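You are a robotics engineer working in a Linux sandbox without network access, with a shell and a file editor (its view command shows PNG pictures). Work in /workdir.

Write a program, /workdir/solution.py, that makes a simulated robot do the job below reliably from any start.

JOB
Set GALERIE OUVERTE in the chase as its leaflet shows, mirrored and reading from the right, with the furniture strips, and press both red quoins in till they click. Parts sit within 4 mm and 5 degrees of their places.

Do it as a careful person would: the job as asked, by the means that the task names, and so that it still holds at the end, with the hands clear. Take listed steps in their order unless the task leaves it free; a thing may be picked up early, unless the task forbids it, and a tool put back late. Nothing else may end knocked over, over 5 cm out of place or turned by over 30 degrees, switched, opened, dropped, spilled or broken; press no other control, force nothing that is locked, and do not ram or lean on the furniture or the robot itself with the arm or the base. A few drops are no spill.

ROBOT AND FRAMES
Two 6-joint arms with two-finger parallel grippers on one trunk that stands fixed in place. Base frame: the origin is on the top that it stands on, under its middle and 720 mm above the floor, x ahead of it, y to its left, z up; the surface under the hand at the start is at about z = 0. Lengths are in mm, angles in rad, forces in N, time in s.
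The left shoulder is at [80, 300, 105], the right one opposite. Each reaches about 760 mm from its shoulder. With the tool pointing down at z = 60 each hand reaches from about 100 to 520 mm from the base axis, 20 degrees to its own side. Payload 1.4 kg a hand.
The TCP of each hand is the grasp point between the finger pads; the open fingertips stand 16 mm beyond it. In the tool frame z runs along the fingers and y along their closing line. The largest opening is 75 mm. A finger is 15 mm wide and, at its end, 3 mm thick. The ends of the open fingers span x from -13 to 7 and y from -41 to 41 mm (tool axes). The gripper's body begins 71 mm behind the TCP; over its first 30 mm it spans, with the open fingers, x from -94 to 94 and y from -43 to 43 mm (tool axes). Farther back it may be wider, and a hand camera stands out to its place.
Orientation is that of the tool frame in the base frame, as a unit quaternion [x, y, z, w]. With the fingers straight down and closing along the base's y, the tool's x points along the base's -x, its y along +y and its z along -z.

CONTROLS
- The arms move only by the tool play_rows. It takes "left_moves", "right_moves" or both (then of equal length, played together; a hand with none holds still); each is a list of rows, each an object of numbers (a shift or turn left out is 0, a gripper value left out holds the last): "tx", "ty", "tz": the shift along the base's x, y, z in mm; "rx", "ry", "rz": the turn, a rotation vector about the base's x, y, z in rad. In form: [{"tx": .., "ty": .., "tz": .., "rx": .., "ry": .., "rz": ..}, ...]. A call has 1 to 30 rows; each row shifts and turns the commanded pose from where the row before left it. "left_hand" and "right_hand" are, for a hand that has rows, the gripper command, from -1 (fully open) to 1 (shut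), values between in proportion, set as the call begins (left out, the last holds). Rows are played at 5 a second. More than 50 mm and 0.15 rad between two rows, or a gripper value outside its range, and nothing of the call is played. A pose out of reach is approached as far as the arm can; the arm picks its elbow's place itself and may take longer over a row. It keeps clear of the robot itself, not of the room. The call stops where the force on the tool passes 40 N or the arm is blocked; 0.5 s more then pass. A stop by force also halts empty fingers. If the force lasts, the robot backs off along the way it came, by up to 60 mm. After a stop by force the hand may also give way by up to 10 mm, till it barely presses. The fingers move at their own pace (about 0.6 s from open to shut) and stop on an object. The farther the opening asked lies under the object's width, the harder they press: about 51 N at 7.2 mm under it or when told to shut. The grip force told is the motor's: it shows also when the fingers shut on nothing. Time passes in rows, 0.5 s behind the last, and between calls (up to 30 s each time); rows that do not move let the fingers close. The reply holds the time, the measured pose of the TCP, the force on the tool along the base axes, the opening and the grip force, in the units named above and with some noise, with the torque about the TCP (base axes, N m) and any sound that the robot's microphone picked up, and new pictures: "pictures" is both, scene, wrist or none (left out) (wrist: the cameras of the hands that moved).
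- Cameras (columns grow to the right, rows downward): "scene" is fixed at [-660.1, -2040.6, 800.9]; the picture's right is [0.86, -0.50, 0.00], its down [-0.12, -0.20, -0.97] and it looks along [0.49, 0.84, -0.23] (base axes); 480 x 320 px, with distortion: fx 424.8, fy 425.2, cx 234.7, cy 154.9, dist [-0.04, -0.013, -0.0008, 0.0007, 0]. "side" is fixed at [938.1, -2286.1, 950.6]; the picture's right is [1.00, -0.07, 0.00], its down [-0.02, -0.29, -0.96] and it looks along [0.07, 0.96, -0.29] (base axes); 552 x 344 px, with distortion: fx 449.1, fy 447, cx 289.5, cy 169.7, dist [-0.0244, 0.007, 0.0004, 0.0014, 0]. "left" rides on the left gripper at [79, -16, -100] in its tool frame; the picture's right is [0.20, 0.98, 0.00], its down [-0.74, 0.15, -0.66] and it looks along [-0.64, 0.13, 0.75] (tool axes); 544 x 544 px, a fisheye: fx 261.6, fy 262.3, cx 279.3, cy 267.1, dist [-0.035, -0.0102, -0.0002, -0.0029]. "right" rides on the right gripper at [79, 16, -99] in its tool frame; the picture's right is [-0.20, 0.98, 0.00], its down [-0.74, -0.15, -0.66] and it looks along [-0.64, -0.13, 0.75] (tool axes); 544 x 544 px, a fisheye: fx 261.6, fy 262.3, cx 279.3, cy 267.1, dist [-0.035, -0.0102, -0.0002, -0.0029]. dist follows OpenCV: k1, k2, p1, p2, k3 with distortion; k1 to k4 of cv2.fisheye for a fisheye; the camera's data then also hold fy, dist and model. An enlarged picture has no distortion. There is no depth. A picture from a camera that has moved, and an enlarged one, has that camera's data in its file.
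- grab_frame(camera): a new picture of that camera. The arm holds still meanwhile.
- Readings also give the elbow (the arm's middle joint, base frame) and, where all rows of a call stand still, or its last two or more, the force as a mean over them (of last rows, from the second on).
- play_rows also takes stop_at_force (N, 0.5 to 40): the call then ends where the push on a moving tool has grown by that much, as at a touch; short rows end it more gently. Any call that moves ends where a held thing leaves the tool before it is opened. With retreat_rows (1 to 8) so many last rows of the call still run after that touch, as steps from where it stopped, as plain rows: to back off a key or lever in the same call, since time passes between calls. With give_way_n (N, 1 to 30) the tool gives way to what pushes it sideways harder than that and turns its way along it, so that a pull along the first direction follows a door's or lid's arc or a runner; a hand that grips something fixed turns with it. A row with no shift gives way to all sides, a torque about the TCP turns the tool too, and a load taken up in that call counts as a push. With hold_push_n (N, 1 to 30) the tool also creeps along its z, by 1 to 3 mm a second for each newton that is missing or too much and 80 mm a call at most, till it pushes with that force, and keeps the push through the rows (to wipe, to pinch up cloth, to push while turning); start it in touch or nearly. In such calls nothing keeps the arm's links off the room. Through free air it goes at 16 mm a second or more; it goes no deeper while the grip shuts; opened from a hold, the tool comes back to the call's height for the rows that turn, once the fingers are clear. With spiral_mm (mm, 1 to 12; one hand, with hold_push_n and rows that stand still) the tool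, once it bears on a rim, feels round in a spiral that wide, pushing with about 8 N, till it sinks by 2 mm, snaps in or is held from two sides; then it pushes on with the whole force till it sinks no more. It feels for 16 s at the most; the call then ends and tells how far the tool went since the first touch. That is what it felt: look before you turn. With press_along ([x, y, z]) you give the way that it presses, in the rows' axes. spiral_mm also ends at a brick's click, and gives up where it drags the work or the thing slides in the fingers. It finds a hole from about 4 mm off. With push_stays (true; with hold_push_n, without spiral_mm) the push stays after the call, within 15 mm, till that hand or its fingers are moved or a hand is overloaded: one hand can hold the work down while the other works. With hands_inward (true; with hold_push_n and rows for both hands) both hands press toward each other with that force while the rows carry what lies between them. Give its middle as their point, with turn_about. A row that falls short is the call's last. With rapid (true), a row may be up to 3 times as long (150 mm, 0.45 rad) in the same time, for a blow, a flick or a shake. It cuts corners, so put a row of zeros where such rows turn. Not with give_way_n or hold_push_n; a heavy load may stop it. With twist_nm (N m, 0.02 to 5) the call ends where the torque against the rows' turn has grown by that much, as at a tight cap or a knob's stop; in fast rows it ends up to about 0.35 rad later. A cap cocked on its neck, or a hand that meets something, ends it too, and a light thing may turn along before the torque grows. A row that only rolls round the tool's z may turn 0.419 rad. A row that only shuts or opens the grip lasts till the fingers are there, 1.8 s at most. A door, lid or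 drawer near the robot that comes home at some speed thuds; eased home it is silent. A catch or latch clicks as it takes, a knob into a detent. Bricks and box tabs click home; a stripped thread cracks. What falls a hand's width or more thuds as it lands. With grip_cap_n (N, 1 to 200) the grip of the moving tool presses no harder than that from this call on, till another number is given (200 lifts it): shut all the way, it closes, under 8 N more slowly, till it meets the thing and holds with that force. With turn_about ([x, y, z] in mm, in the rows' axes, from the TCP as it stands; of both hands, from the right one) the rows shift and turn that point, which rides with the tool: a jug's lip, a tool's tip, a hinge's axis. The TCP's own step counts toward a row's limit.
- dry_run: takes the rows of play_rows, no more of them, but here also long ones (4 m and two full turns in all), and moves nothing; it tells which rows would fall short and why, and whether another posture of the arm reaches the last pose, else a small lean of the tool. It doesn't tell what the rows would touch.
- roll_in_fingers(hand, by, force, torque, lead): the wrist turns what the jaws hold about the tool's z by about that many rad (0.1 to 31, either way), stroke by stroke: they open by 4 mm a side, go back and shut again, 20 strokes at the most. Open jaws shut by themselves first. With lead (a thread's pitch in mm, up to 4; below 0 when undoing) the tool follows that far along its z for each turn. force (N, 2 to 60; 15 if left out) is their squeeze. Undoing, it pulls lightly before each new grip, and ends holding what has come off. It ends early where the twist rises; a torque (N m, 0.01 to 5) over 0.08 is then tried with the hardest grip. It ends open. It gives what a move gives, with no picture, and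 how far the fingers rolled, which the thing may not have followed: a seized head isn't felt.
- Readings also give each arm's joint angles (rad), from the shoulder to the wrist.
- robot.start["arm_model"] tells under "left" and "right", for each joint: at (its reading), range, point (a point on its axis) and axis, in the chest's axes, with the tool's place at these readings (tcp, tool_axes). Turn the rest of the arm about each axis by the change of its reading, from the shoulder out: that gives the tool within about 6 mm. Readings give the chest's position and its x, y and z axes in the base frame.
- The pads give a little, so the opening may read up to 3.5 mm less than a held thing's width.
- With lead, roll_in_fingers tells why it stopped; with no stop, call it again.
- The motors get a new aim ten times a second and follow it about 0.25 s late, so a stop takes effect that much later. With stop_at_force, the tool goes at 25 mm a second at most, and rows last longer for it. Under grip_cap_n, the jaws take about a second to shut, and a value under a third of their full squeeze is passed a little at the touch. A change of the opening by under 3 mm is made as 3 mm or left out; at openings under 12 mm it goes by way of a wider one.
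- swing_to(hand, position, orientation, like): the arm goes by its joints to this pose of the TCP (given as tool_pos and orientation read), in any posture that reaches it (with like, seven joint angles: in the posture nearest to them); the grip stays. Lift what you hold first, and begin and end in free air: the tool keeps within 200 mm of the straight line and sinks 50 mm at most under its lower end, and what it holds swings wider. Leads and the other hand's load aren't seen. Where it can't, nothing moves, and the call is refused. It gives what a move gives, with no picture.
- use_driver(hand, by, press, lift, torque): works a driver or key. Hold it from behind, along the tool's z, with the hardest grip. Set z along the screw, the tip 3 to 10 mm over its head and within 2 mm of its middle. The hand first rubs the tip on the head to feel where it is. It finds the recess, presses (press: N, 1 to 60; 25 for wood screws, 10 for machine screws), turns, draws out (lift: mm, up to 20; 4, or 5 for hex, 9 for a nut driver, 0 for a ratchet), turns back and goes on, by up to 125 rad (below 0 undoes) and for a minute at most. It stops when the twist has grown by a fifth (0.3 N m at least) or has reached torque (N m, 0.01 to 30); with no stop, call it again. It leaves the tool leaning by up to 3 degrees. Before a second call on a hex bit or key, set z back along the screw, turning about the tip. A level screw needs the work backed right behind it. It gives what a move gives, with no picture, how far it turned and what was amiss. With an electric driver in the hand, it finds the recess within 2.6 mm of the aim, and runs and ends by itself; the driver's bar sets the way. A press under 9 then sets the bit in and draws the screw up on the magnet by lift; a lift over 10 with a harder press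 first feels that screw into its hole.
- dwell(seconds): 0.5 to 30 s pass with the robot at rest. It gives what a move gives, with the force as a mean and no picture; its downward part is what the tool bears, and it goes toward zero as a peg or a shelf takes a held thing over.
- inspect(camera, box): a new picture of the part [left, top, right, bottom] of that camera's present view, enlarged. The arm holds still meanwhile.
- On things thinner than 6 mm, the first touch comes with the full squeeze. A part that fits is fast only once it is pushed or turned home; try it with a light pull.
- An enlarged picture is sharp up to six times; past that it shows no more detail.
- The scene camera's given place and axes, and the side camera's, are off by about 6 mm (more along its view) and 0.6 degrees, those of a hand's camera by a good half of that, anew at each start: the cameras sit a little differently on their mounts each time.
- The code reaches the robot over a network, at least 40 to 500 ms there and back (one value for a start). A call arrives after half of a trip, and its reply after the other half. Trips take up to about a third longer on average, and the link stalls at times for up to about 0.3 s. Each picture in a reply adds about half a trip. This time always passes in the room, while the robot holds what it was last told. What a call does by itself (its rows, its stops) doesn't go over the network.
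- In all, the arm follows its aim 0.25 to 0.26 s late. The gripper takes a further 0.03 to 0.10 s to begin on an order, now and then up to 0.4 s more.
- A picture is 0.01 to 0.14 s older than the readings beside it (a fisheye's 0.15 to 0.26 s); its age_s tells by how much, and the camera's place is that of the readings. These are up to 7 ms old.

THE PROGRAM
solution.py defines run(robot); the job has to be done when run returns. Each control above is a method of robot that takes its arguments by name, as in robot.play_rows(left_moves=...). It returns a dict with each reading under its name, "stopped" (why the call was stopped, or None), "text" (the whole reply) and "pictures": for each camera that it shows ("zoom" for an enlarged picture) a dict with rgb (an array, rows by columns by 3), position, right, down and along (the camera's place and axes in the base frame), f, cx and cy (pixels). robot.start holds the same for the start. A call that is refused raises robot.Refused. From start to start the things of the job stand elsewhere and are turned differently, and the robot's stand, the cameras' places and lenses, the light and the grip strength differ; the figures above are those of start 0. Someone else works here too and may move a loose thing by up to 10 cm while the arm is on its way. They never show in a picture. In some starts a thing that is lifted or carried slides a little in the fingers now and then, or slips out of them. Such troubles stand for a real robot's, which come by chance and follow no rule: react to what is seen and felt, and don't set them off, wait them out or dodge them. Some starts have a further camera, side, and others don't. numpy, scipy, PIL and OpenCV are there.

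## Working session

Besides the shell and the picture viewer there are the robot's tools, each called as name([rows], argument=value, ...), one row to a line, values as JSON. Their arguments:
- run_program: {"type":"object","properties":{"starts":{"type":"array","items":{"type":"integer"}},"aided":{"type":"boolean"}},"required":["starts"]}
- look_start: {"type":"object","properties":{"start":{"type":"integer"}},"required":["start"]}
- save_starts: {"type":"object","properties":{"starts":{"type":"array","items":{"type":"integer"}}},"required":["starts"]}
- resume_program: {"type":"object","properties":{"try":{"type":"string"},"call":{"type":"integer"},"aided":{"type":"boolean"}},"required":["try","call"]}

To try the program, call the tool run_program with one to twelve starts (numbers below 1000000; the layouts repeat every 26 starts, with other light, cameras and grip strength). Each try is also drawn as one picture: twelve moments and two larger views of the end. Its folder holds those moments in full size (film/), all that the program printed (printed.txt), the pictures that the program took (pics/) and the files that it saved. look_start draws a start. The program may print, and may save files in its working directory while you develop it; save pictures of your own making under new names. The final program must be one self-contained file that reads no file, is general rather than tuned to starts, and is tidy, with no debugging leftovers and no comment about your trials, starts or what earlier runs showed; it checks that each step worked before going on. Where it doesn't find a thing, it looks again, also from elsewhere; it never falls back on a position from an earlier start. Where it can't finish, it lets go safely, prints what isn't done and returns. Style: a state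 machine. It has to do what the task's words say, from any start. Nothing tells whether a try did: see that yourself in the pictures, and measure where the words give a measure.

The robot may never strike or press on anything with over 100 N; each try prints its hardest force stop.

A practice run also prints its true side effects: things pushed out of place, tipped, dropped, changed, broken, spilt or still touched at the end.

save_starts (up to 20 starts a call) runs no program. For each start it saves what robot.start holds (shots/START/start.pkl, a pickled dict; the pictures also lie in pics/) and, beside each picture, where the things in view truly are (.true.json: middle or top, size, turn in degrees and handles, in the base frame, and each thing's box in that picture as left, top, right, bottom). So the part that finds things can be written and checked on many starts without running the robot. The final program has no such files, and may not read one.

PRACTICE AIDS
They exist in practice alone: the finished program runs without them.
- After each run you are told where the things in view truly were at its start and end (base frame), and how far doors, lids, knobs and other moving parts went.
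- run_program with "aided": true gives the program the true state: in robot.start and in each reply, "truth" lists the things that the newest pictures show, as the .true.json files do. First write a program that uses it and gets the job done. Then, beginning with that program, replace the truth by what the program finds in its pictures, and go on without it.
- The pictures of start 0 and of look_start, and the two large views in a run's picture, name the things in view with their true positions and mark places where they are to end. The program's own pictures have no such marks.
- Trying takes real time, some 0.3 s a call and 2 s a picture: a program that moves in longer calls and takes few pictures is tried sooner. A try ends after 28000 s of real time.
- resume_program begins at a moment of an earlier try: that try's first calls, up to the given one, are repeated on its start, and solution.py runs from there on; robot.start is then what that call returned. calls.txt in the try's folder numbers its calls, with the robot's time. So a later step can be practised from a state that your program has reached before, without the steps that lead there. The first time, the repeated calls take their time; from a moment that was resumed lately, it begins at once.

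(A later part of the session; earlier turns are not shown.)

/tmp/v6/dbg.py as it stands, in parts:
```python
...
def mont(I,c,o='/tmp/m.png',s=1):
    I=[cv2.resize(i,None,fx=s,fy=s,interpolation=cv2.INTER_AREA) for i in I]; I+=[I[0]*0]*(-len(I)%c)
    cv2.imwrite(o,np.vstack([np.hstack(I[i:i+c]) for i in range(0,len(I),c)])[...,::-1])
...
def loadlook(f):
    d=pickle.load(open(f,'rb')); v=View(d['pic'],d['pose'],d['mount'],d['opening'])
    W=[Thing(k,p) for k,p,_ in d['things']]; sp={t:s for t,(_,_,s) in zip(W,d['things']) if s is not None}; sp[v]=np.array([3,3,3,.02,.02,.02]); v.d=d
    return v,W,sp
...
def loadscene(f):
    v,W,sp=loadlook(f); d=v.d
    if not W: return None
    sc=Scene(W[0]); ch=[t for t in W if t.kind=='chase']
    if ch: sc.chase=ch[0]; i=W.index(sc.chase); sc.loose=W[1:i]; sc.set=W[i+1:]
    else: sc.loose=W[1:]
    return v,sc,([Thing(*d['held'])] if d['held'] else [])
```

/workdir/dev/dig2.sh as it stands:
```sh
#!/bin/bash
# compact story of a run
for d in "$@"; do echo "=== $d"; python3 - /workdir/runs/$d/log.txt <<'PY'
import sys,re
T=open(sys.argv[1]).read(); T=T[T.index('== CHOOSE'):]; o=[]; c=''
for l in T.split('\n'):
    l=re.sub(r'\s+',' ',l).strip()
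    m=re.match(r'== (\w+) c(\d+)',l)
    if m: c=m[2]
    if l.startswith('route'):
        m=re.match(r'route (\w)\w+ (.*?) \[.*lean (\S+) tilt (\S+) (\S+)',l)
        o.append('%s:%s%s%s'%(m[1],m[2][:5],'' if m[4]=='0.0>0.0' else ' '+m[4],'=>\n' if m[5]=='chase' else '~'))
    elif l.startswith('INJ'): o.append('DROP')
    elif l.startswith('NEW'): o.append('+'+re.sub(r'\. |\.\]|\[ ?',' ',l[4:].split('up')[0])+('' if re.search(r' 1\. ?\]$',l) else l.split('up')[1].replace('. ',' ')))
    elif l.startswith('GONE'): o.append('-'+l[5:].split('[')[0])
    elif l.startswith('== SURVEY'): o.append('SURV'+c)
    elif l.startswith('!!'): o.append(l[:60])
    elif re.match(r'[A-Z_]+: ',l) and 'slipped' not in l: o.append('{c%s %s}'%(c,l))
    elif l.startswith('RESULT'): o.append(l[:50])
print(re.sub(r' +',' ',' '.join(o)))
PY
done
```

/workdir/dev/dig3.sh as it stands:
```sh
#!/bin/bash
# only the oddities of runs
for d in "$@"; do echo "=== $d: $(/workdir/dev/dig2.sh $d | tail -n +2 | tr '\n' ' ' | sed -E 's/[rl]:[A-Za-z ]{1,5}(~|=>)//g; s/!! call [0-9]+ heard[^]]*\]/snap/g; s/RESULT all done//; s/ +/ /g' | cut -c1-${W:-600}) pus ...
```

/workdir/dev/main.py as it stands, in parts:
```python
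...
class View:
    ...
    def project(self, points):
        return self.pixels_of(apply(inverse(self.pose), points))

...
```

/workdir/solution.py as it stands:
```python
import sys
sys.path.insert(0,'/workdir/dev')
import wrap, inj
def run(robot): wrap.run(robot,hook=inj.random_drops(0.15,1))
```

run_program(starts=[10,11,12,13,14,15,16,17])

```text
start 10: the program ran to its end; ended at 1331 s after 720 calls; force stops 0; side effects: none; picture: runs/035_start10/film.png
truly, at the start (base frame, mm): iron chase middle [302.0, -146.0, 20.0], turned -90.0 degrees; letter g block middle [244.0, -377.0, 24.0], turned -93.0 degrees; letter a block middle [319.0, 219.0, 24.0], turned -90.0 degrees; letter l block middle [324.0, -376.0, 24.0], turned -87.0 degrees; letter e block middle [404.0, -375.0, 24.0], turned -91.0 degrees; letter r block middle [239.0, 218.0, 24.0], turned -88.0 degrees; letter i block middle [244.0, -437.0, 24.0], turned -92.0 degrees; letter e block middle [398.0, 285.0, 24.0], turned -89.0 degrees; long furniture strip middle [435.0, 65.0, 20.0], turned -90.0 degrees; letter o block middle [323.0, -316.0, 24.0], turned -92.0 degrees; letter u block middle [399.0, 220.0, 24.0], turned -89.0 degrees; letter v block middle [238.0, 283.0, 24.0], turned -93.0 degrees; letter e block middle [318.0, 284.0, 24.0], turned -90.0 degrees; letter r block middle [403.0, -315.0, 24.0], turned -87.0 degrees; letter t block middle [243.0, -317.0, 24.0], turned -91.0 degrees; letter e block middle [324.0, -436.0, 24.0], turned -88.0 degrees
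truly, at the end (base frame, mm): iron chase middle [302.0, -146.0, 20.0], turned -90.0 degrees; letter g block middle [351.0, -216.0, 27.0], turned -90.0 degrees; letter a block middle [350.0, -184.0, 27.0], turned -90.0 degrees; letter l block middle [350.0, -155.0, 27.0], turned -90.0 degrees; letter e block middle [350.0, -130.0, 27.0], turned -90.0 degrees; letter r block middle [291.0, -109.0, 27.0], turned -90.0 degrees; letter i block middle [350.0, -80.0, 27.0], turned -90.0 degrees; letter e block middle [290.0, -60.0, 27.0], turned -90.0 degrees; long furniture strip middle [252.0, -152.0, 33.0], turned -89.0 degrees; letter o block middle [291.0, -219.0, 27.0], turned -90.0 degrees; letter u block middle [291.0, -192.0, 27.0], turned -90.0 degrees; letter v block middle [291.0, -163.0, 27.0], turned -90.0 degrees; letter e block middle [291.0, -136.0, 27.0], turned -90.0 degrees; letter r block middle [350.0, -103.0, 27.0], turned -90.0 degrees; letter t block middle [290.0, -83.0, 27.0], turned -90.0 degrees; letter e block middle [349.0, -59.0, 27.0], turned -90.0 degrees
['part 17 (long strip) is not set', 'part 18 (quoin) is not set', 'part 19 (quoin) is not set'] t 1331

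start 11: the program ran to its end; ended at 1297 s after 703 calls; force stops 0; side effects: none; picture: runs/035_start11/film.png
truly, at the start (base frame, mm): iron chase middle [292.0, -124.0, 20.0], turned -88.0 degrees; letter g block middle [239.0, -355.0, 24.0], turned -91.0 degrees; letter a block middle [302.0, 242.0, 24.0], turned -88.0 degrees; letter l block middle [319.0, -353.0, 24.0], turned -85.0 degrees; letter e block middle [399.0, -351.0, 24.0], turned -89.0 degrees; letter r block middle [222.0, 240.0, 24.0], turned -86.0 degrees; letter i block middle [241.0, -415.0, 24.0], turned -90.0 degrees; letter e block middle [380.0, 309.0, 24.0], turned -87.0 degrees; long furniture strip middle [421.0, 90.0, 20.0], turned -88.0 degrees; letter o block middle [317.0, -293.0, 24.0], turned -90.0 degrees; letter u block middle [382.0, 244.0, 24.0], turned -87.0 degrees; letter v block middle [220.0, 305.0, 24.0], turned -91.0 degrees; letter e block middle [300.0, 307.0, 24.0], turned -88.0 degrees; letter r block middle [397.0, -291.0, 24.0], turned -85.0 degrees; letter t block middle [237.0, -295.0, 24.0], turned -89.0 degrees; letter e block middle [321.0, -413.0, 24.0], turned -86.0 degrees
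truly, at the end (base frame, mm): iron chase middle [293.0, -124.0, 20.0], turned -88.0 degrees; letter g block middle [343.0, -193.0, 27.0], turned -88.0 degrees; letter a block middle [342.0, -161.0, 27.0], turned -88.0 degrees; letter l block middle [341.0, -131.0, 27.0], turned -88.0 degrees; letter e block middle [341.0, -107.0, 27.0], turned -88.0 degrees; letter r block middle [281.0, -87.0, 27.0], turned -88.0 degrees; letter i block middle [339.0, -56.0, 27.0], turned -88.0 degrees; letter e block middle [279.0, -37.0, 27.0], turned -88.0 degrees; long furniture strip middle [252.0, -117.0, 23.0], turned -88.0 degrees; letter o block middle [284.0, -196.0, 27.0], turned -88.0 degrees; letter u block middle [283.0, -169.0, 27.0], turned -88.0 degrees; letter v block middle [283.0, -141.0, 27.0], turned -88.0 degrees; letter e block middle [282.0, -114.0, 27.0], turned -88.0 degrees; letter r block middle [340.0, -79.0, 27.0], turned -88.0 degrees; letter t block middle [280.0, -61.0, 27.0], turned -88.0 degrees; letter e block middle [339.0, -35.0, 27.0], turned -88.0 degrees
all done t 1297

start 12: the program ran to its end; ended at 1301 s after 677 calls; force stops 0; side effects: none; picture: runs/035_start12/film.png
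truly, at the start (base frame, mm): iron chase middle [276.0, -151.0, 20.0], turned -92.0 degrees; letter g block middle [208.0, -379.0, 24.0], turned -95.0 degrees; letter a block middle [308.0, 213.0, 24.0], turned -92.0 degrees; letter l block middle [288.0, -382.0, 24.0], turned -89.0 degrees; letter e block middle [368.0, -384.0, 24.0], turned -93.0 degrees; letter r block middle [228.0, 216.0, 24.0], turned -90.0 degrees; letter i block middle [206.0, -439.0, 24.0], turned -94.0 degrees; letter e block middle [390.0, 275.0, 24.0], turned -91.0 degrees; long furniture strip middle [417.0, 54.0, 20.0], turned -92.0 degrees; letter o block middle [290.0, -322.0, 24.0], turned -94.0 degrees; letter u block middle [387.0, 210.0, 24.0], turned -91.0 degrees; letter v block middle [230.0, 281.0, 24.0], turned -95.0 degrees; letter e block middle [310.0, 278.0, 24.0], turned -92.0 degrees; letter r block middle [370.0, -324.0, 24.0], turned -89.0 degrees; letter t block middle [210.0, -319.0, 24.0], turned -93.0 degrees; letter e block middle [286.0, -442.0, 24.0], turned -90.0 degrees
truly, at the end (base frame, mm): iron chase middle [276.0, -152.0, 20.0], turned -92.0 degrees; letter g block middle [322.0, -223.0, 27.0], turned -92.0 degrees; letter a block middle [323.0, -191.0, 27.0], turned -92.0 degrees; letter l block middle [324.0, -162.0, 27.0], turned -92.0 degrees; letter e block middle [325.0, -137.0, 27.0], turned -92.0 degrees; letter r block middle [266.0, -114.0, 27.0], turned -92.0 degrees; letter i block middle [326.0, -87.0, 27.0], turned -92.0 degrees; letter e block middle [268.0, -63.0, 27.0], turned -92.0 degrees; long furniture strip middle [236.0, -142.0, 23.0], turned -92.0 degrees; letter o block middle [263.0, -223.0, 27.0], turned -92.0 degrees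; letter u block middle [263.0, -196.0, 27.0], turned -92.0 degrees; letter v block middle [264.0, -167.0, 27.0], turned -92.0 degrees; letter e block middle [265.0, -140.0, 27.0], turned -92.0 degrees; letter r block middle [325.0, -110.0, 27.0], turned -92.0 degrees; letter t block middle [267.0, -87.0, 27.0], turned -92.0 degrees; letter e block middle [327.0, -66.0, 27.0], turned -92.0 degrees
all done t 1300

start 13: the program ran to its end; ended at 981 s after 526 calls; force stops 0; side effects: none; picture: runs/035_start13/film.png
truly, at the start (base frame, mm): iron chase middle [297.0, -119.0, 20.0], turned -88.0 degrees; letter g block middle [243.0, -351.0, 24.0], turned -91.0 degrees; letter a block middle [306.0, 246.0, 24.0], turned -88.0 degrees; letter l block middle [323.0, -349.0, 24.0], turned -85.0 degrees; letter e block middle [403.0, -346.0, 24.0], turned -89.0 degrees; letter r block middle [226.0, 244.0, 24.0], turned -86.0 degrees; letter i block middle [245.0, -411.0, 24.0], turned -90.0 degrees; letter e block middle [384.0, 313.0, 24.0], turned -87.0 degrees; long furniture strip middle [425.0, 94.0, 20.0], turned -88.0 degrees; letter o block middle [321.0, -289.0, 24.0], turned -90.0 degrees; letter u block middle [386.0, 248.0, 24.0], turned -87.0 degrees; letter v block middle [224.0, 309.0, 24.0], turned -91.0 degrees; letter e block middle [304.0, 311.0, 24.0], turned -88.0 degrees; letter r block middle [401.0, -287.0, 24.0], turned -85.0 degrees; letter t block middle [241.0, -291.0, 24.0], turned -89.0 degrees; letter e block middle [325.0, -409.0, 24.0], turned -86.0 degrees
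truly, at the end (base frame, mm): iron chase middle [297.0, -120.0, 20.0], turned -88.0 degrees; letter g block middle [347.0, -188.0, 27.0], turned -88.0 degrees; letter a block middle [346.0, -156.0, 27.0], turned -88.0 degrees; letter l block middle [345.0, -127.0, 27.0], turned -88.0 degrees; letter e block middle [344.0, -102.0, 27.0], turned -88.0 degrees; letter r block middle [226.0, 244.0, 24.0], turned -86.0 degrees; letter i block middle [343.0, -52.0, 27.0], turned -88.0 degrees; letter e block middle [384.0, 313.0, 24.0], turned -87.0 degrees; long furniture strip middle [425.0, 94.0, 20.0], turned -88.0 degrees; letter o block middle [288.0, -191.0, 27.0], turned -88.0 degrees; letter u block middle [287.0, -164.0, 27.0], turned -89.0 degrees; letter v block middle [302.0, 53.0, 24.0], turned 84.0 degrees; letter e block middle [304.0, 311.0, 24.0], turned -88.0 degrees; letter r block middle [344.0, -75.0, 27.0], turned -88.0 degrees; letter t block middle [241.0, -291.0, 24.0], turned -89.0 degrees; letter e block middle [342.0, -31.0, 27.0], turned -88.0 degrees
['part 12 (V) is not set', 'part 13 (E) is not set', 'part 14 (R) is not set'] t 981

start 14: the program ran to its end; ended at 1870 s after 1149 calls; force stops 4, the hardest at 40 N; side effects: none; picture: runs/035_start14/film.png
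truly, at the start (base frame, mm): iron chase middle [291.0, -143.0, 20.0], turned -90.0 degrees; letter g block middle [232.0, -373.0, 24.0], turned -93.0 degrees; letter a block middle [309.0, 222.0, 24.0], turned -90.0 degrees; letter l block middle [312.0, -373.0, 24.0], turned -87.0 degrees; letter e block middle [392.0, -372.0, 24.0], turned -91.0 degrees; letter r block middle [229.0, 222.0, 24.0], turned -88.0 degrees; letter i block middle [232.0, -433.0, 24.0], turned -92.0 degrees; letter e block middle [389.0, 288.0, 24.0], turned -89.0 degrees; long furniture strip middle [425.0, 68.0, 20.0], turned -90.0 degrees; letter o block middle [311.0, -313.0, 24.0], turned -92.0 degrees; letter u block middle [389.0, 223.0, 24.0], turned -89.0 degrees; letter v block middle [229.0, 287.0, 24.0], turned -93.0 degrees; letter e block middle [309.0, 287.0, 24.0], turned -90.0 degrees; letter r block middle [391.0, -312.0, 24.0], turned -87.0 degrees; letter t block middle [231.0, -313.0, 24.0], turned -91.0 degrees; letter e block middle [312.0, -433.0, 24.0], turned -88.0 degrees
truly, at the end (base frame, mm): iron chase middle [292.0, -144.0, 20.0], turned -90.0 degrees; letter g block middle [340.0, -213.0, 27.0], turned -90.0 degrees; letter a block middle [340.0, -181.0, 27.0], turned -90.0 degrees; letter l block middle [340.0, -151.0, 27.0], turned -90.0 degrees; letter e block middle [340.0, -127.0, 27.0], turned -90.0 degrees; letter r block middle [280.0, -105.0, 27.0], turned -90.0 degrees; letter i block middle [339.0, -76.0, 27.0], turned -90.0 degrees; letter e block middle [280.0, -55.0, 27.0], turned -90.0 degrees; long furniture strip middle [251.0, -135.0, 23.0], turned -90.0 degrees; letter o block middle [281.0, -214.0, 27.0], turned -90.0 degrees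; letter u block middle [281.0, -187.0, 27.0], turned -90.0 degrees; letter v block middle [281.0, -159.0, 27.0], turned -90.0 degrees; letter e block middle [281.0, -132.0, 27.0], turned -90.0 degrees; letter r block middle [340.0, -100.0, 27.0], turned -90.0 degrees; letter t block middle [280.0, -79.0, 27.0], turned -90.0 degrees; letter e block middle [339.0, -56.0, 27.0], turned -90.0 degrees
['part 18 (quoin) has not clicked'] t 1870

start 15: the program ran to its end; ended at 1089 s after 668 calls; force stops 0; side effects: none; picture: runs/035_start15/film.png
truly, at the start (base frame, mm): iron chase middle [293.0, -127.0, 20.0], turned -91.0 degrees; letter g block middle [230.0, -356.0, 24.0], turned -94.0 degrees; letter a block middle [317.0, 238.0, 24.0], turned -91.0 degrees; letter l block middle [310.0, -357.0, 24.0], turned -88.0 degrees; letter e block middle [390.0, -358.0, 24.0], turned -92.0 degrees; letter r block middle [237.0, 239.0, 24.0], turned -89.0 degrees; letter i block middle [229.0, -416.0, 24.0], turned -93.0 degrees; letter e block middle [398.0, 302.0, 24.0], turned -90.0 degrees; long furniture strip middle [430.0, 82.0, 20.0], turned -91.0 degrees; letter o block middle [311.0, -297.0, 24.0], turned -93.0 degrees; letter u block middle [397.0, 237.0, 24.0], turned -90.0 degrees; letter v block middle [238.0, 304.0, 24.0], turned -94.0 degrees; letter e block middle [318.0, 303.0, 24.0], turned -91.0 degrees; letter r block middle [391.0, -298.0, 24.0], turned -88.0 degrees; letter t block middle [231.0, -296.0, 24.0], turned -92.0 degrees; letter e block middle [309.0, -417.0, 24.0], turned -89.0 degrees
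truly, at the end (base frame, mm): iron chase middle [293.0, -127.0, 20.0], turned -91.0 degrees; letter g block middle [341.0, -197.0, 27.0], turned -91.0 degrees; letter a block middle [341.0, -165.0, 27.0], turned -91.0 degrees; letter l block middle [341.0, -136.0, 27.0], turned -91.0 degrees; letter e block middle [342.0, -111.0, 27.0], turned -91.0 degrees; letter r block middle [283.0, -89.0, 27.0], turned -91.0 degrees; letter i block middle [342.0, -61.0, 27.0], turned -91.0 degrees; letter e block middle [283.0, -39.0, 27.0], turned -91.0 degrees; long furniture strip middle [253.0, -118.0, 23.0], turned -91.0 degrees; letter o block middle [281.0, -198.0, 27.0], turned -91.0 degrees; letter u block middle [282.0, -171.0, 27.0], turned -91.0 degrees; letter v block middle [282.0, -143.0, 27.0], turned -91.0 degrees; letter e block middle [282.0, -116.0, 27.0], turned -91.0 degrees; letter r block middle [342.0, -84.0, 27.0], turned -91.0 degrees; letter t block middle [283.0, -63.0, 27.0], turned -91.0 degrees; letter e block middle [342.0, -40.0, 27.0], turned -91.0 degrees
all done t 1089

start 16: the program ran to its end; ended at 228 s after 100 calls; force stops 0; side effects: none; picture: runs/035_start16/film.png
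truly, at the start (base frame, mm): iron chase middle [288.0, -153.0, 20.0], turned -89.0 degrees; letter g block middle [234.0, -384.0, 24.0], turned -92.0 degrees; letter a block middle [300.0, 213.0, 24.0], turned -89.0 degrees; letter l block middle [314.0, -382.0, 24.0], turned -86.0 degrees; letter e block middle [394.0, -380.0, 24.0], turned -90.0 degrees; letter r block middle [220.0, 211.0, 24.0], turned -87.0 degrees; letter i block middle [235.0, -444.0, 24.0], turned -91.0 degrees; letter e block middle [378.0, 280.0, 24.0], turned -88.0 degrees; long furniture strip middle [419.0, 60.0, 20.0], turned -89.0 degrees; letter o block middle [312.0, -322.0, 24.0], turned -91.0 degrees; letter u block middle [380.0, 215.0, 24.0], turned -88.0 degrees; letter v block middle [219.0, 276.0, 24.0], turned -92.0 degrees; letter e block middle [299.0, 278.0, 24.0], turned -89.0 degrees; letter r block middle [392.0, -320.0, 24.0], turned -86.0 degrees; letter t block middle [232.0, -324.0, 24.0], turned -90.0 degrees; letter e block middle [315.0, -442.0, 24.0], turned -87.0 degrees
truly, at the end (base frame, mm): iron chase middle [288.0, -153.0, 20.0], turned -89.0 degrees; letter g block middle [231.0, -385.0, 28.0], turned -167.0 degrees; letter a block middle [300.0, 213.0, 24.0], turned -89.0 degrees; letter l block middle [314.0, -382.0, 24.0], turned -86.0 degrees; letter e block middle [394.0, -380.0, 24.0], turned -90.0 degrees; letter r block middle [220.0, 211.0, 24.0], turned -87.0 degrees; letter i block middle [235.0, -444.0, 24.0], turned -91.0 degrees; letter e block middle [378.0, 280.0, 24.0], turned -88.0 degrees; long furniture strip middle [419.0, 60.0, 20.0], turned -89.0 degrees; letter o block middle [312.0, -322.0, 24.0], turned -91.0 degrees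; letter u block middle [380.0, 215.0, 24.0], turned -88.0 degrees; letter v block middle [219.0, 276.0, 24.0], turned -92.0 degrees; letter e block middle [299.0, 278.0, 24.0], turned -89.0 degrees; letter r block middle [392.0, -320.0, 24.0], turned -86.0 degrees; letter t block middle [226.0, -327.0, 24.0], turned -89.0 degrees; letter e block middle [315.0, -442.0, 24.0], turned -87.0 degrees
['part 2 (G) is not set', 'part 3 (A) is not set', 'part 4 (L) is not set'] t 228

start 17: the program ran to its end; ended at 1730 s after 1047 calls; force stops 0; side effects: none; picture: runs/035_start17/film.png
truly, at the start (base frame, mm): iron chase middle [294.0, -155.0, 20.0], turned -91.0 degrees; letter g block middle [232.0, -384.0, 24.0], turned -94.0 degrees; letter a block middle [318.0, 210.0, 24.0], turned -91.0 degrees; letter l block middle [312.0, -385.0, 24.0], turned -88.0 degrees; letter e block middle [392.0, -386.0, 24.0], turned -92.0 degrees; letter r block middle [238.0, 211.0, 24.0], turned -89.0 degrees; letter i block middle [231.0, -444.0, 24.0], turned -93.0 degrees; letter e block middle [399.0, 274.0, 24.0], turned -90.0 degrees; long furniture strip middle [432.0, 54.0, 20.0], turned -91.0 degrees; letter o block middle [312.0, -325.0, 24.0], turned -93.0 degrees; letter u block middle [398.0, 209.0, 24.0], turned -90.0 degrees; letter v block middle [239.0, 276.0, 24.0], turned -94.0 degrees; letter e block middle [319.0, 275.0, 24.0], turned -91.0 degrees; letter r block middle [392.0, -326.0, 24.0], turned -88.0 degrees; letter t block middle [232.0, -324.0, 24.0], turned -92.0 degrees; letter e block middle [311.0, -445.0, 24.0], turned -89.0 degrees
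truly, at the end (base frame, mm): iron chase middle [295.0, -155.0, 20.0], turned -91.0 degrees; letter g block middle [342.0, -225.0, 27.0], turned -91.0 degrees; letter a block middle [343.0, -193.0, 27.0], turned -91.0 degrees; letter l block middle [343.0, -164.0, 27.0], turned -91.0 degrees; letter e block middle [343.0, -139.0, 27.0], turned -91.0 degrees; letter r block middle [284.0, -117.0, 27.0], turned -91.0 degrees; letter i block middle [344.0, -89.0, 27.0], turned -91.0 degrees; letter e block middle [285.0, -67.0, 27.0], turned -91.0 degrees; long furniture strip middle [254.0, -146.0, 23.0], turned -91.0 degrees; letter o block middle [283.0, -226.0, 27.0], turned -91.0 degrees; letter u block middle [283.0, -199.0, 27.0], turned -91.0 degrees; letter v block middle [284.0, -171.0, 27.0], turned -91.0 degrees; letter e block middle [284.0, -144.0, 27.0], turned -91.0 degrees; letter r block middle [344.0, -112.0, 27.0], turned -91.0 degrees; letter t block middle [285.0, -91.0, 27.0], turned -91.0 degrees; letter e block middle [344.0, -68.0, 27.0], turned -91.0 degrees
all done t 1730
```

```bash
cd /workdir; cat > dev/dig4.sh <<'EOF'
#!/bin/bash
for d in "$@"; do /workdir/dev/dig3.sh $d | sed -E 's/!! call ([0-9]+) play_rows STOPPED stopped in row [0-9]+ \((r|l)[a-z]* hand\):?/STOP\1/g; s/SURV[0-9]+ \+quoin [-0-9 ]+\+short strip [-0-9 ]+//; s/the hand has not got to its goal/short/g; s/is not where it was/moved/g; s/ the / /g'; done
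EOF
chmod +x dev/dig4.sh; W=1100 dev/dig4.sh $(cd runs; ls -d 035_*)
```

```text
=== 035_start10:  DROP +short strip 387 149 20 -53 SURV32 +quoin 474 -316 21 0 {c72 CHECK: short strip doesn't show clearly} DROP SURV345 SURV363 SURV381 +V 220 284 24 -142 [-0 -0 -1.] l:V 3.1>1.9~ !! call 394 play_rows STOPPED None ["left hand out of reach, !! call 395 play_rows STOPPED None ["left hand out of reach, !! call 396 play_rows STOPPED None ["left hand out of reach, {c393 PICK: short} STOP397 {c396 RECOVER: stopped in row 2 (left hand): arm was blocked (arm near robot's body); commanded pose is now measured one} l:V 3.1>1.9~ +V 268 51 33 44 [ 1 0 -0.] l:V 1.6>0.3~ !! call 419 play_rows STOPPED None ['left hand out of reach, !! call 420 play_rows STOPPED None ['left hand out of reach, {c418 PICK: short} l:V 1.6>1.6~ +V 263 23 29 43 [ 1 -0 -0.] l:V 1.6>0.3~ !! call 438 play_rows STOPPED None ['left hand out of reach, !! call 439 play_rows STOPPED None ['left hand out of reach, {c437 PICK: short} l:V 1.6>1.6~ +V 287 26 33 -134 [-1 0 0.] l:V  pushes 16
=== 035_start11: DROP +A 308 -64 26 -18 -I {c223 PICK: I moved} SURV227 +I 285 -329 23 1 DROP SURV293 +long strip 429 -143 20 1 DROP SURV474 +R 239 119 23 -31 snap snap t 1297  pushes 17
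=== 035_start12: DROP +E 272 53 23 -45 DROP +R 227 216 24 0 snap snap t 1300  pushes 17
=== 035_start13: +short strip 319 126 20 85 -short strip {c51 PICK: short strip moved} +short strip 318 135 20 85 -short strip DROP +long strip 400 -137 20 1 DROP +V 226 280 23 -7 DROP SURV403 +V 223 150 25 -152 [-0 1 0.1] l:V 1.5>1.6~ -V {c421 PICK: V moved} SURV425 +V 223 150 24 -118 [0 1 0.] l:V 1.5>1.6~ {c448 PUT_ASIDE: place on board won't do} {c452 PUT_ASIDE: place on board won't do} {c455 PUT_ASIDE: place on board won't do} {c459 PUT_ASIDE: place on board won't do} {c462 PUT_ASIDE: place on board won't do} {c466 PUT_ASIDE: place on board won't do} {c469 PUT_ASIDE: place on board won't do} {c472 PUT_ASIDE: place on board won't do} {c475 PUT_ASIDE: place on board won't do} {c479 PUT_ASIDE: place on board won't do} {c483 PUT_ASIDE: place on board won't do} {c487 PUT_ASIDE: place on board won't do} {c491 PUT_ASIDE: place on board won't do} {c495 PUT_ASIDE: place on board won't do} {c499 PUT_ASIDE: t pushes 11
=== 035_start14: DROP +I 266 -122 27 -13 [ 0 -0 -1.] r:I 3.1>3.1~ DROP +I 305 21 23 -130 [ 0 -0 -1.] r:I 3.1>1.9~ !! call 230 play_rows STOPPED None ['right hand out of reach !! call 231 play_rows STOPPED None ['right hand out of reach {c229 PICK: short} l:I 3.1>1.9~ {c233 PICK: fingers have not shut on I} SURV245 +I 266 75 25 -139 [-0.1 -0.1 -1 ] r:I 3.0>1.9~ !! call 265 play_rows STOPPED None ['right hand out of reach !! call 266 play_rows STOPPED None ['right hand out of reach !! call 267 play_rows STOPPED None ['right hand out of reach {c263 PUT_ASIDE: place on board won't do} SURV281 SURV298 +I 252 79 24 -138 [ 0 -0 -1.] r:I 3.1>1.9~ !! call 318 play_rows STOPPED None ['right hand out of reach !! call 319 play_rows STOPPED None ['right hand out of reach !! call 320 play_rows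 STOPPED None ['right hand out of reach !! call 321 play_rows STOPPED None ['right hand out of reach {c316 PUT_ASIDE: place on board won't do} +I 246 54 26 90 [-0 -0.1 -1 ] r:I 3.1>3.1~ SURV356 +I 275 34 21 160 [-0 1 0.] r pushes 17
=== 035_start15:  SURV34 +quoin 463 -302 21 -1 +A 313 183 23 7 -A DROP +E 303 -418 24 3 DROP +T 270 -114 50 -1 DROP +long strip 362 51 26 117 l:long 0.1>0.0~ DROP +long strip 334 41 20 73 snap snap t 1089  pushes 17
=== 035_start16: DROP +G 287 -288 30 9 [ 0.3 -0.9 0.2] r:G 1.3>1.6~ {c91 PUT_ASIDE: place on board won't do} {c95 RECOVER: there is no free place on board} {c95 RECOVER: there is no free place on board} {c95 RECOVER: there is no free place on board} {c95 RECOVER: there is no free place on board} {c95 RECOVER: there is no free place on board} {c95 RECOVER: there is no free place on board} {c95 RECOVER: there is no free place on board} {c95 RECOVER: there is no free place on board} {c95 RECOVER: there is no free place on board} {c95 RECOVER: there is no free place on board} {c95 RECOVER: there is no free place on board} {c95 RECOVER: there is no free place on board} {c95 RECOVER: there is no free place on board} {c95 RECOVER: there is no free place on board} {c95 RECOVER: there is no free place on board} {c95 RECOVER: there is no free place on board} {c95 RECOVER: there is no free place on board} {c95 RECOVER: there is no free place on board} {c95 RECOVER: there is no fr pushes 1
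=== 035_start17: DROP +short strip 289 -90 23 -68 DROP SURV107 +G 247 -364 28 15 [0 1 0.2] r:G 1.4>0.3~ -G {c115 PICK: G moved} +G 224 -407 25 -2 [ 0 0.3 -0.9] r:G 2.8>1.8~ SURV132 SURV149 SURV167 +G 220 -376 23 4 [ 0 0 -1.] r:G 3.1>1.9~ +G 222 -380 27 166 [-0 -1 -0.] r:G 1.6>0.3~ -G {c202 PICK: G moved} SURV206 SURV223 SURV241 +G 221 -384 23 179 [-0 -0 -1.] r:G 3.1>1.9~ {c249 PUT_ASIDE: place on board won't do} SURV262 SURV279 +G 229 9 27 -180 [-0 1 0.] l:G 1.6>1.6~ +G 253 39 27 44 [0 1 0.] l:G 1.6>0.3~ !! call 305 play_rows STOPPED None ['left hand out of reach, !! call 306 play_rows STOPPED None ['left hand out of reach, DROP +E 307 -446 24 1 DROP +E 348 -95 46 -5 DROP +U 283 -107 31 -15 [0.4 0.1 0.9] r:U 0.4>0.0~ DROP +E 298 -0 23 -31 DROP +E 336 118 24 -30 DROP +E 334 119 24 -30 DROP +quoin 342 -264 42 179 r:quoin 0.3>0.0~ snap snap t 1730  pushes 18
```

```bash
cd /workdir/dev; cat > show.sh <<'EOF'
#!/bin/bash
awk -v a=$2 -v b=$3 '/^== /{c=substr($3,2)+0} c>=a&&c<=b' /workdir/runs/$1/log.txt | sed -E 's/ +/ /g; s/hand out of reach, approached as far as the arm can: //; s/play_rows STOPPED//; s/aim-rd.*F/F/' | cut -c1-${4:-165}
EOF
chmod +x show.sh; grep -h "out of reach" ../runs/035_*/log.txt | sed -E 's/.*STOPPED None//; s/rows? [0-9, to]+//g; s/short by.*//' | sort | uniq -c; ./show.sh 035_start16 76 95 | grep -v "travel" | head -32; ./show.sh 035_start13 440 455 | grep -v travel
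```

```text
      1    !! call 397 play_rows STOPPED stopped in (left hand): the arm was blocked (arm near the robot's body); the commanded pose is now the measured one ["left hand out of reach, approached as far as the arm can: (: the arm would meet the robot's body; 
      3  ["left hand out of reach, approached as far as the arm can: (: the arm would meet the robot's body; 
      7  ['left hand out of reach, approached as far as the arm can: (: joint 4 at its end (1 is at the shoulder); 
     14  ['right hand out of reach, approached as far as the arm can: (: joint 4 at its end (1 is at the shoulder); 
== SET c78 t159 ('G', 1)
 INJECTED drop of G at about [ 281. -304. 78.]
 carry c82(4) r err [-28.5 -50.3 8.3 0.1 0.5 -1. ] F [-1.2 -0.7 -0.8] w 0.0
SET: the G has slipped out of the fingers
== RECOVER c82 t165 ('G', 1)
 look c84 n 1744 0.92 innov [0. 0.8 0.5 0. 0.3 0. ] 5.2s low: ['T 40 0.07']
 NEW G [ 287. -288. 30.] 9 up [ 0.3 -0.9 0.2]
== CHOOSE c84 t167 
== INSPECT c84 t167 ('G', 1)
 look c86 n 1866 0.90 innov [-1.6 -0.1 0. 0.1 -0.2 0.1] 0.5s low: ['T 91 0.46', 'G 55 0.24']
== CHOOSE c86 t175 
 route right G [ 297. -293.] toolyaw 65 open 32 lean -0.00 tilt 1.3>1.6 ('aside', array([ 231., -397.]), -5) 0.2s
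== PICK c86 t175 ('G', 1)
 look c88 n 1277 0.89 innov [ 2.2 0.7 -0.4 -0.2 -0.3 0.2] 0.3s low: ['T 99 0.33']
 unsure G [23.99 0.38 0.34] [0. 0. 0. 0. 0. 0.]
 creep c90(2) r err [-0.4 -0.7 -0.3 -0. 0. 0. ] F [-1.5 -1.9 -2.2] w 31.8
== PUT_ASIDE c91 t183 ('G', 1)
 carry c94(3) r err [ 1. 0.2 2.3 0.3 -0.3 -0. ] F [-0.7 0.6 1.3] w 22.5
 look c95 n 693 0.87 innov [ 0.3 0.7 -0.3 -0.2 -0.4 -0. ] 0.4s low: ['T 103 0.38']
 held G [29.44 0.9 0.79] [ 0.3 -0.5 -3.8 -0.5 -1.9 -0. ]
PUT_ASIDE: the place on the board won't do
== RECOVER c95 t189 ('G', 1)
RECOVER: there is no free place on the board
== RECOVER c95 t189 ('G', 1)
RECOVER: there is no free place on the board
== RECOVER c95 t189 ('G', 1)
RECOVER: there is no free place on the board
== RECOVER c95 t189 ('G', 1)
RECOVER: there is no free place on the board
== RECOVER c95 t189 ('G', 1)
RECOVER: there is no free place on the board
== RECOVER c95 t189 ('G', 1)
== CHOOSE c443 t797 
 route left V [228. 140.] toolyaw -61 open 56 lean 0.00 tilt 1.5>1.6 ('aside', array([260., 75.]), -45) 0.1s
== PICK c443 t797 ('V', 11)
 look c445 n 499 0.80 innov [ 0.2 -0.2 0.1 0. -0.1 -0.1] 1.5s low: ['V 53 0.00']
 unsure V [53.7 0. 0. ] [0. 0. 0. 0. 0. 0.]
 creep c447(2) l err [-0.7 -0.1 -0.4 0.3 -0. 0.1] F [0.1 0. 1.1] w 55.9
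== PUT_ASIDE c448 t816 ('V', 11)
 carry c451(3) l err [-1.4 -1.2 3.3 -0.1 -0.1 -0.1] F [0.5 0.5 0.5] w 41.4
 look c452 n 678 0.88 innov [ 0.3 -0.5 0.6 -0.2 0.1 -0.2] 1.9s low: ['V 41 0.00']
 held V [41.5 0. 0. ] [0. 0. 0. 0. 0. 0.]
PUT_ASIDE: the place on the board won't do
== RECOVER c452 t823 ('V', 11)
== PUT_ASIDE c452 t823 ('V', 11)
 carry c454(2) l err [-1.3 0.5 1. 0.2 0.5 -0.1] F [ 0.6 -2. 0.8] w 41.4
 look c455 n 398 0.87 innov [-0.3 -0.6 0.2 0.1 -0.2 -0.1] 1.7s low: ['V 41 0.00']
 held V [41.5 0. 0. ] [0. 0. 0. 0. 0. 0.]
PUT_ASIDE: the place on the board won't do
== RECOVER c455 t828 ('V', 11)
== PUT_ASIDE c455 t828 ('V', 11)
 carry c458(3) l err [-0. 0.3 3.1 0.1 -0.6 0.4] F [0.3 0.8 1.4] w 41.4
 look c459 n 806 0.88 innov [0.5 0. 0.5 0.2 0. 0. ] 1.9s low: ['V 41 0.00']
 held V [41.5 0. 0. ] [0. 0. 0. 0. 0. 0.]
PUT_ASIDE: the place on the board won't do
```

```bash
cd /workdir/dev; ./show.sh 035_start13 396 443 | grep -v "travel\|== CHOOSE" | grep -B1 "V\b\|SURVEY" | cut -c1-140| head -50; cat > crop.py <<'EOF'
from dbg import *
def crop(run,n,at,r=90,raw=False):
    v,W,sp=loadlook('/workdir/runs/%s/l%03d.pkl'%(run,n))
    im=cv2.resize(v.picture['rgb'],None,fx=2,fy=2,interpolation=cv2.INTER_CUBIC)[::-1,::-1] if raw else cv2.imread('/workdir/runs/%s/v%03d.jpg'%(run,n))[...,::-1]
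    u=(543-v.project(np.array([at],float))[0])*2; u=np.clip(u,2*r,1088-2*r).astype(int)
    c=im[u[1]-2*r:u[1]+2*r,u[0]-2*r:u[0]+2*r].copy(); cv2.putText(c,str(n),(5,20),0,.7,(255,255,0),2); return c
EOF
```

```text
== PUT_ASIDE c397 t648 ('V', 11)
 INJECTED drop of V at about [235. 210. 79.]
 carry c401(4) l err [-12.4 97.8 12. 0.1 0.2 17.6] F [-0.3 0.5 -0.9] w 0.0
PUT_ASIDE: the V has slipped out of the fingers
== RECOVER c401 t654 ('V', 11)
 look c403 n 722 0.92 innov [ 1.1 -0.2 0.9 -0.3 0.1 0.3] 9.8s low: []
== SURVEY c403 t655 ('V', 11)
--
 look c421 n 1711 0.84 innov [-0.6 0.2 -0.5 0.2 0.2 -0.2] 9.6s low: ['R 54 0.56', 'O 58 0.48']
 NEW V [223. 150. 25.] -152 up [-0. 1. 0.1]
 route left V [228. 140.] toolyaw -62 open 64 lean 0.00 tilt 1.5>1.6 ('aside', array([260., 75.]), -45) 0.1s
== PICK c421 t717 ('V', 11)
 look c423 n 486 0.79 innov [-0.8 -0.4 0. 0.1 -0.1 -0.2] 1.4s low: ['V 55 0.00']
 unsure V [55.02 0. 0. ] [0. 0. 0. 0. 0. 0.]
 GONE V [228. 140. 24.] [55.02 0. 0. ]
PICK: the V is not where it was
== RECOVER c423 t730 ('V', 11)
 look c425 n 1209 0.88 innov [-0.6 0.4 0.1 -0.1 0. -0.4] 5.2s low: ['E 44 0.31']
== SURVEY c425 t734 ('V', 11)
--
 look c443 n 1703 0.84 innov [-0.5 0.5 0. 0. 0.1 -0.2] 9.7s low: ['E 68 0.56', 'O 57 0.47']
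 NEW V [223. 150. 24.] -118 up [0. 1. 0.]
 route left V [228. 140.] toolyaw -61 open 56 lean 0.00 tilt 1.5>1.6 ('aside', array([260., 75.]), -45) 0.1s
== PICK c443 t797 ('V', 11)
 look c445 n 499 0.80 innov [ 0.2 -0.2 0.1 0. -0.1 -0.1] 1.5s low: ['V 53 0.00']
 unsure V [53.7 0. 0. ] [0. 0. 0. 0. 0. 0.]
```

```bash
cd /workdir/dev; python3 - <<'EOF'
from crop import *
r='035_start13'
I=[crop(r,n,(225,150,24),70) for n in (403,421,423,425,445)]
r='035_start10'
import glob
ns=sorted(int(f.split('/v')[-1][:-4]) for f in glob.glob('/workdir/runs/%s/v*.jpg'%r)); print([n for n in ns if 335<n<395])
I+=[crop(r,n,(220,284,24),70) for n in [n for n in ns if 343<n<395][:1]+[n for n in ns if 355<n<364][:4]]
mont(I,5)
EOF
```

```text
[336, 345, 348, 350, 352, 354, 357, 359, 361, 363, 366, 368, 370, 372, 375, 377, 379, 381, 384, 386, 388, 390, 393]
```

View /tmp/m.png

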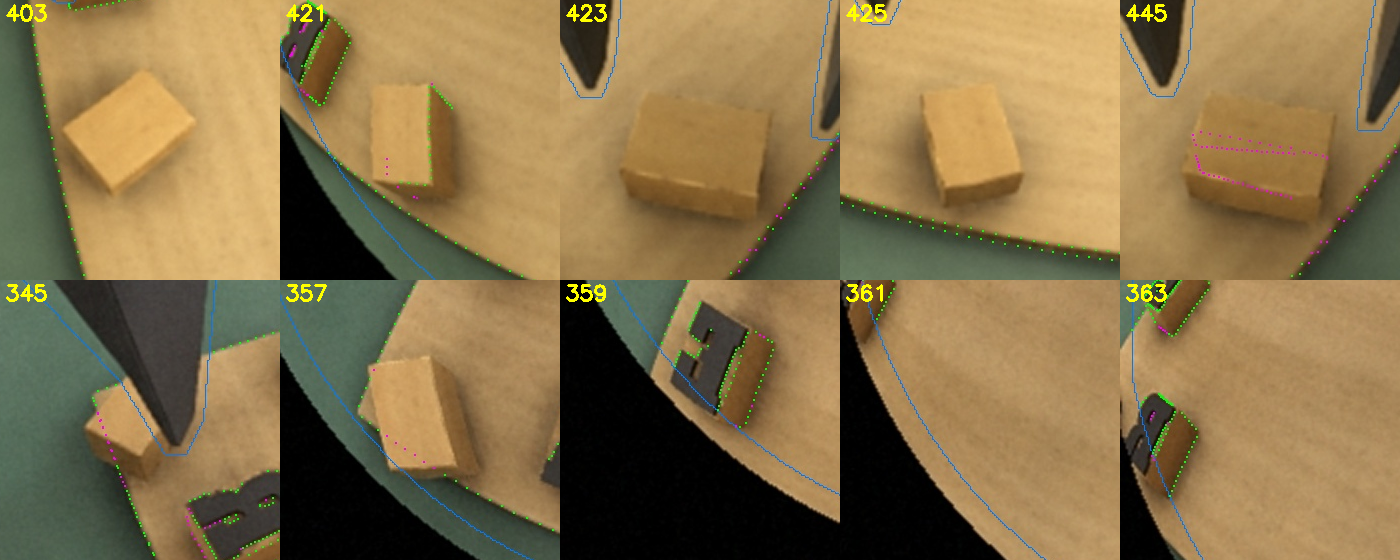

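```bash
cd /workdir/dev; ./dig2.sh 035_start10 | tail -n 5 | cut -c1-700 | sed -E 's/SURV[0-9]+ //g'; echo; ./dig2.sh 035_start14 | tail -n 9 | cut -c1-420; ./show.sh 035_start14 960 1149 | grep "off slot\|== PRESS\|STOP\|!!\|INSPECT \[\|: the" | cut -c1-110 | head -40
```

```text
 DROP +T 242 -316 23 -1 r:T=>
 l:E~ r:E=>
 l:long ~ r:long =>
 DROP +long strip 254 -107 23 2 r:long =>
 {c711 SET: the long strip has slid in the fingers} {c715 RECOVER: there is no free place on the board} {c715 RECOVER: there is no free place on the board} {c715 RECOVER: there is no free place on the board} {c715 RECOVER: there is no free place on the board} {c715 RECOVER: there is no free place on the board} {c715 RECOVER: there is no free place on the board} {c715 RECOVER: there is no free place on the board} {c715 RECOVER: there is no free place on the board} {c715 RECOVER: there is no free place on the board} {c715 RECOVER: there is no free place on the board} {c715 RECOVER: there is no free place on the board} {c715 RECOVER: there is no free place on the board} {c715 RECOVER: there is 

 r:quoin=>
 DROP +quoin 363 -287 37 178 [ 0 -1 -0.] r:quoin 1.6>0.3~ !! call 858 play_rows STOPPED None ['right hand out of reach !! call 859 play_rows STOPPED None ['right hand out of reach !! call 860 play_rows STOPPED None ['right hand out of reach r:quoin=>
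 r:quoin=>
 !! call 946 play_rows STOPPED stopped in row 3 (right hand): {c933 PRESS: the quoin has not clicked} r:quoin=>
 {c960 SET: the quoin has slid in the fingers} r:quoin=>
 !! call 1011 play_rows STOPPED stopped in row 3 (right hand) {c997 PRESS: the quoin has not clicked} r:quoin=>
 !! call 1060 play_rows STOPPED stopped in row 3 (right hand) {c1048 PRESS: the quoin has not clicked} r:quoin=>
 {c1074 SET: the quoin has slid in the fingers} r:quoin=>
 !! call 1127 play_rows STOPPED stopped in row 3 (right hand) {c1114 PRESS: the quoin has not clicked} !! call 1142 heard: snap [0.3, 1.2, 13.6] RESULT ['part 18 (quoin) has not clicked'] t 1870
SET: the quoin has slid in the fingers
 off slot [-2.3 0.5 2.2 0. -0. 0. ]
 INSPECT [] worst [1.7 1.5 2.2 0. 0. 0.6]
== PRESS c997 t1647 ('quoin', 17)
 !! call 1011  stopped in row 3 (right hand): the force on the tool passed its limit at 40 N (the readings are
PRESS: the quoin has not clicked
 off slot [-2.2 -0.1 2.2 0. -0. -0.1]
 INSPECT ['quoin'] worst [1.5 1.5 2.2 0. 0. 0.6]
 off slot [-1.8 -0.7 2.2 0. -0. -0.2]
 INSPECT ['quoin'] worst [1.5 1.6 2.2 0. 0. 0.7]
 off slot [-1.8 -0.4 2.2 0. -0. -0.3]
 INSPECT [] worst [1.5 1.5 2.2 0. 0. 0.5]
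== PRESS c1048 t1721 ('quoin', 17)
 !! call 1060  stopped in row 3 (right hand): the force on the tool passed its limit at 40 N (the readings are
PRESS: the quoin has not clicked
SET: the quoin has slid in the fingers
 off slot [-1.5 0.2 2.2 0. -0. 1.6]
 INSPECT ['quoin'] worst [1.2 1.5 2.2 0. 0. 1.7]
 off slot [-1.3 -0.3 2.2 0. -0. 1.2]
 INSPECT [] worst [1.3 1.5 2.2 0. 0. 0.8]
== PRESS c1114 t1815 ('quoin', 17)
 !! call 1127  stopped in row 3 (right hand): the force on the tool passed its limit at 40 N (the readings are
PRESS: the quoin has not clicked
 INSPECT [] worst [1.2 1.5 2.2 0. 0. 0.9]
== PRESS c1134 t1845 ('quoin', 18)
 !! call 1142 heard: snap [0.3, 1.2, 13.6]
 INSPECT [] worst [1.3 1.5 2.2 0. 0. 0.9]
```

```bash
cd /workdir/dev; ./show.sh 035_start14 836 890 | grep "== \|quoin" | cut -c1-130 | head -30;  python3 - <<'EOF'
from crop import *
import glob
r='035_start14'
ns=sorted(int(f.split('/v')[-1][:-4]) for f in glob.glob('/workdir/runs/%s/v*.jpg'%r)); print([n for n in ns if 840<n<890],ns[-3:])
I=[crop(r,n,(363,-287,37),70) for n in [n for n in ns if 845<n<858][:3]]
v,sc,h=loadscene('/workdir/runs/%s/l%03d.pkl'%(r,ns[-1])); q=sc.set[-2].centre
I+=[crop(r,ns[-1],q,70,raw=True),crop(r,ns[-1],q,70)]
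mont(I,5)
EOF
```

```text
== PUSH c836 t1423 ('long strip', 16)
== CHECK c843 t1437 ('long strip', 16)
== CHOOSE c844 t1437 
 route right quoin [ 468. -311.] toolyaw 0 open 72 lean -0.00 tilt 0.0>0.0 chase 0.0s
== PICK c844 t1437 ('quoin', 17)
 unsure quoin [120.89 1. 1. ] [-0.9 -0.2 0. -0. -0. 0.1]
== SET c849 t1447 ('quoin', 17)
 INJECTED drop of quoin at about [ 359. -258. 79.]
SET: the quoin has slipped out of the fingers
== RECOVER c853 t1453 ('quoin', 17)
 NEW quoin [ 363. -287. 37.] 178 up [ 0. -1. -0.]
== CHOOSE c855 t1455 
== INSPECT c855 t1455 ('quoin', 17)
== CHOOSE c857 t1463 
 route right quoin [ 361. -296.] toolyaw 85 open 24 lean 0.55 tilt 1.6>0.3 ('aside', array([ 328., -297.]), -90) 0.1s
== PICK c857 t1463 ('quoin', 17)
 unsure quoin [22.75 0.69 0.69] [-0.2 0.8 0. -0. -0. 0.7]
== PUT_ASIDE c869 t1478 ('quoin', 17)
 held quoin [13. 1. 1.] [ 1.7 0.2 -2. 0.1 -1.4 0.3]
== CHOOSE c881 t1495 
 route right quoin [ 334. -297.] toolyaw -90 open 72 lean -0.00 tilt 0.0>0.0 chase 0.0s
== PICK c881 t1495 ('quoin', 17)
 unsure quoin [121.01 0.79 0.73] [ 1.7 0.3 -0. -0. 0. 0.5]
== SET c886 t1503 ('quoin', 17)
 held quoin [94. 0.69 0.69] [-0.3 -0.1 -0. -0. -0. 0. ]
 look c898 n 1242 0.88 innov [-0.2 -0.5 -0. 0.1 0.2 -0.1] 0.8s low: ['quoin 67 0.60']
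 held quoin [67. 0.6 0.6] [ 0.1 0. 0.1 -0. 0. 0. ]
[844, 846, 855, 857, 862, 873, 883] [1134, 1136, 1147]
```

View /tmp/m.png

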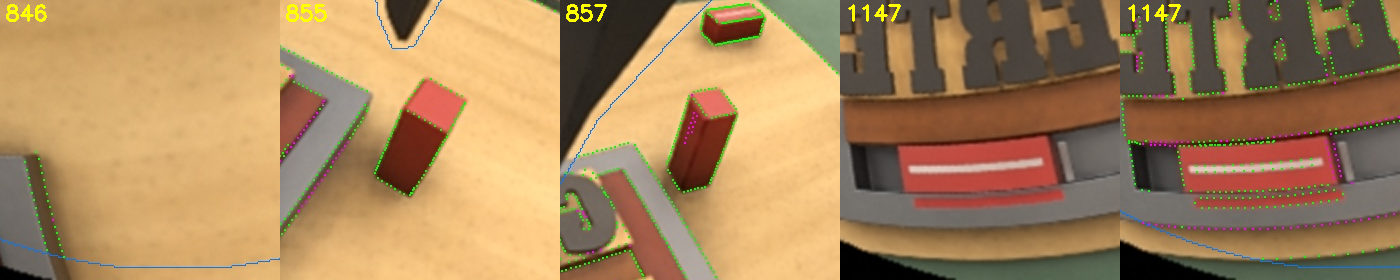

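```bash
cd /workdir/dev; python3 - <<'EOF'
from crop import *
r='035_start14'
v,sc,h=loadscene('/workdir/runs/%s/l1147.pkl'%r); q=sc.set[-1].centre
I=[crop(r,883,(334,-297,21),70),crop(r,1147,q,70,raw=True),crop(r,1147,q,70)]
mont(I,3)
EOF
```

```text
(no output)
```

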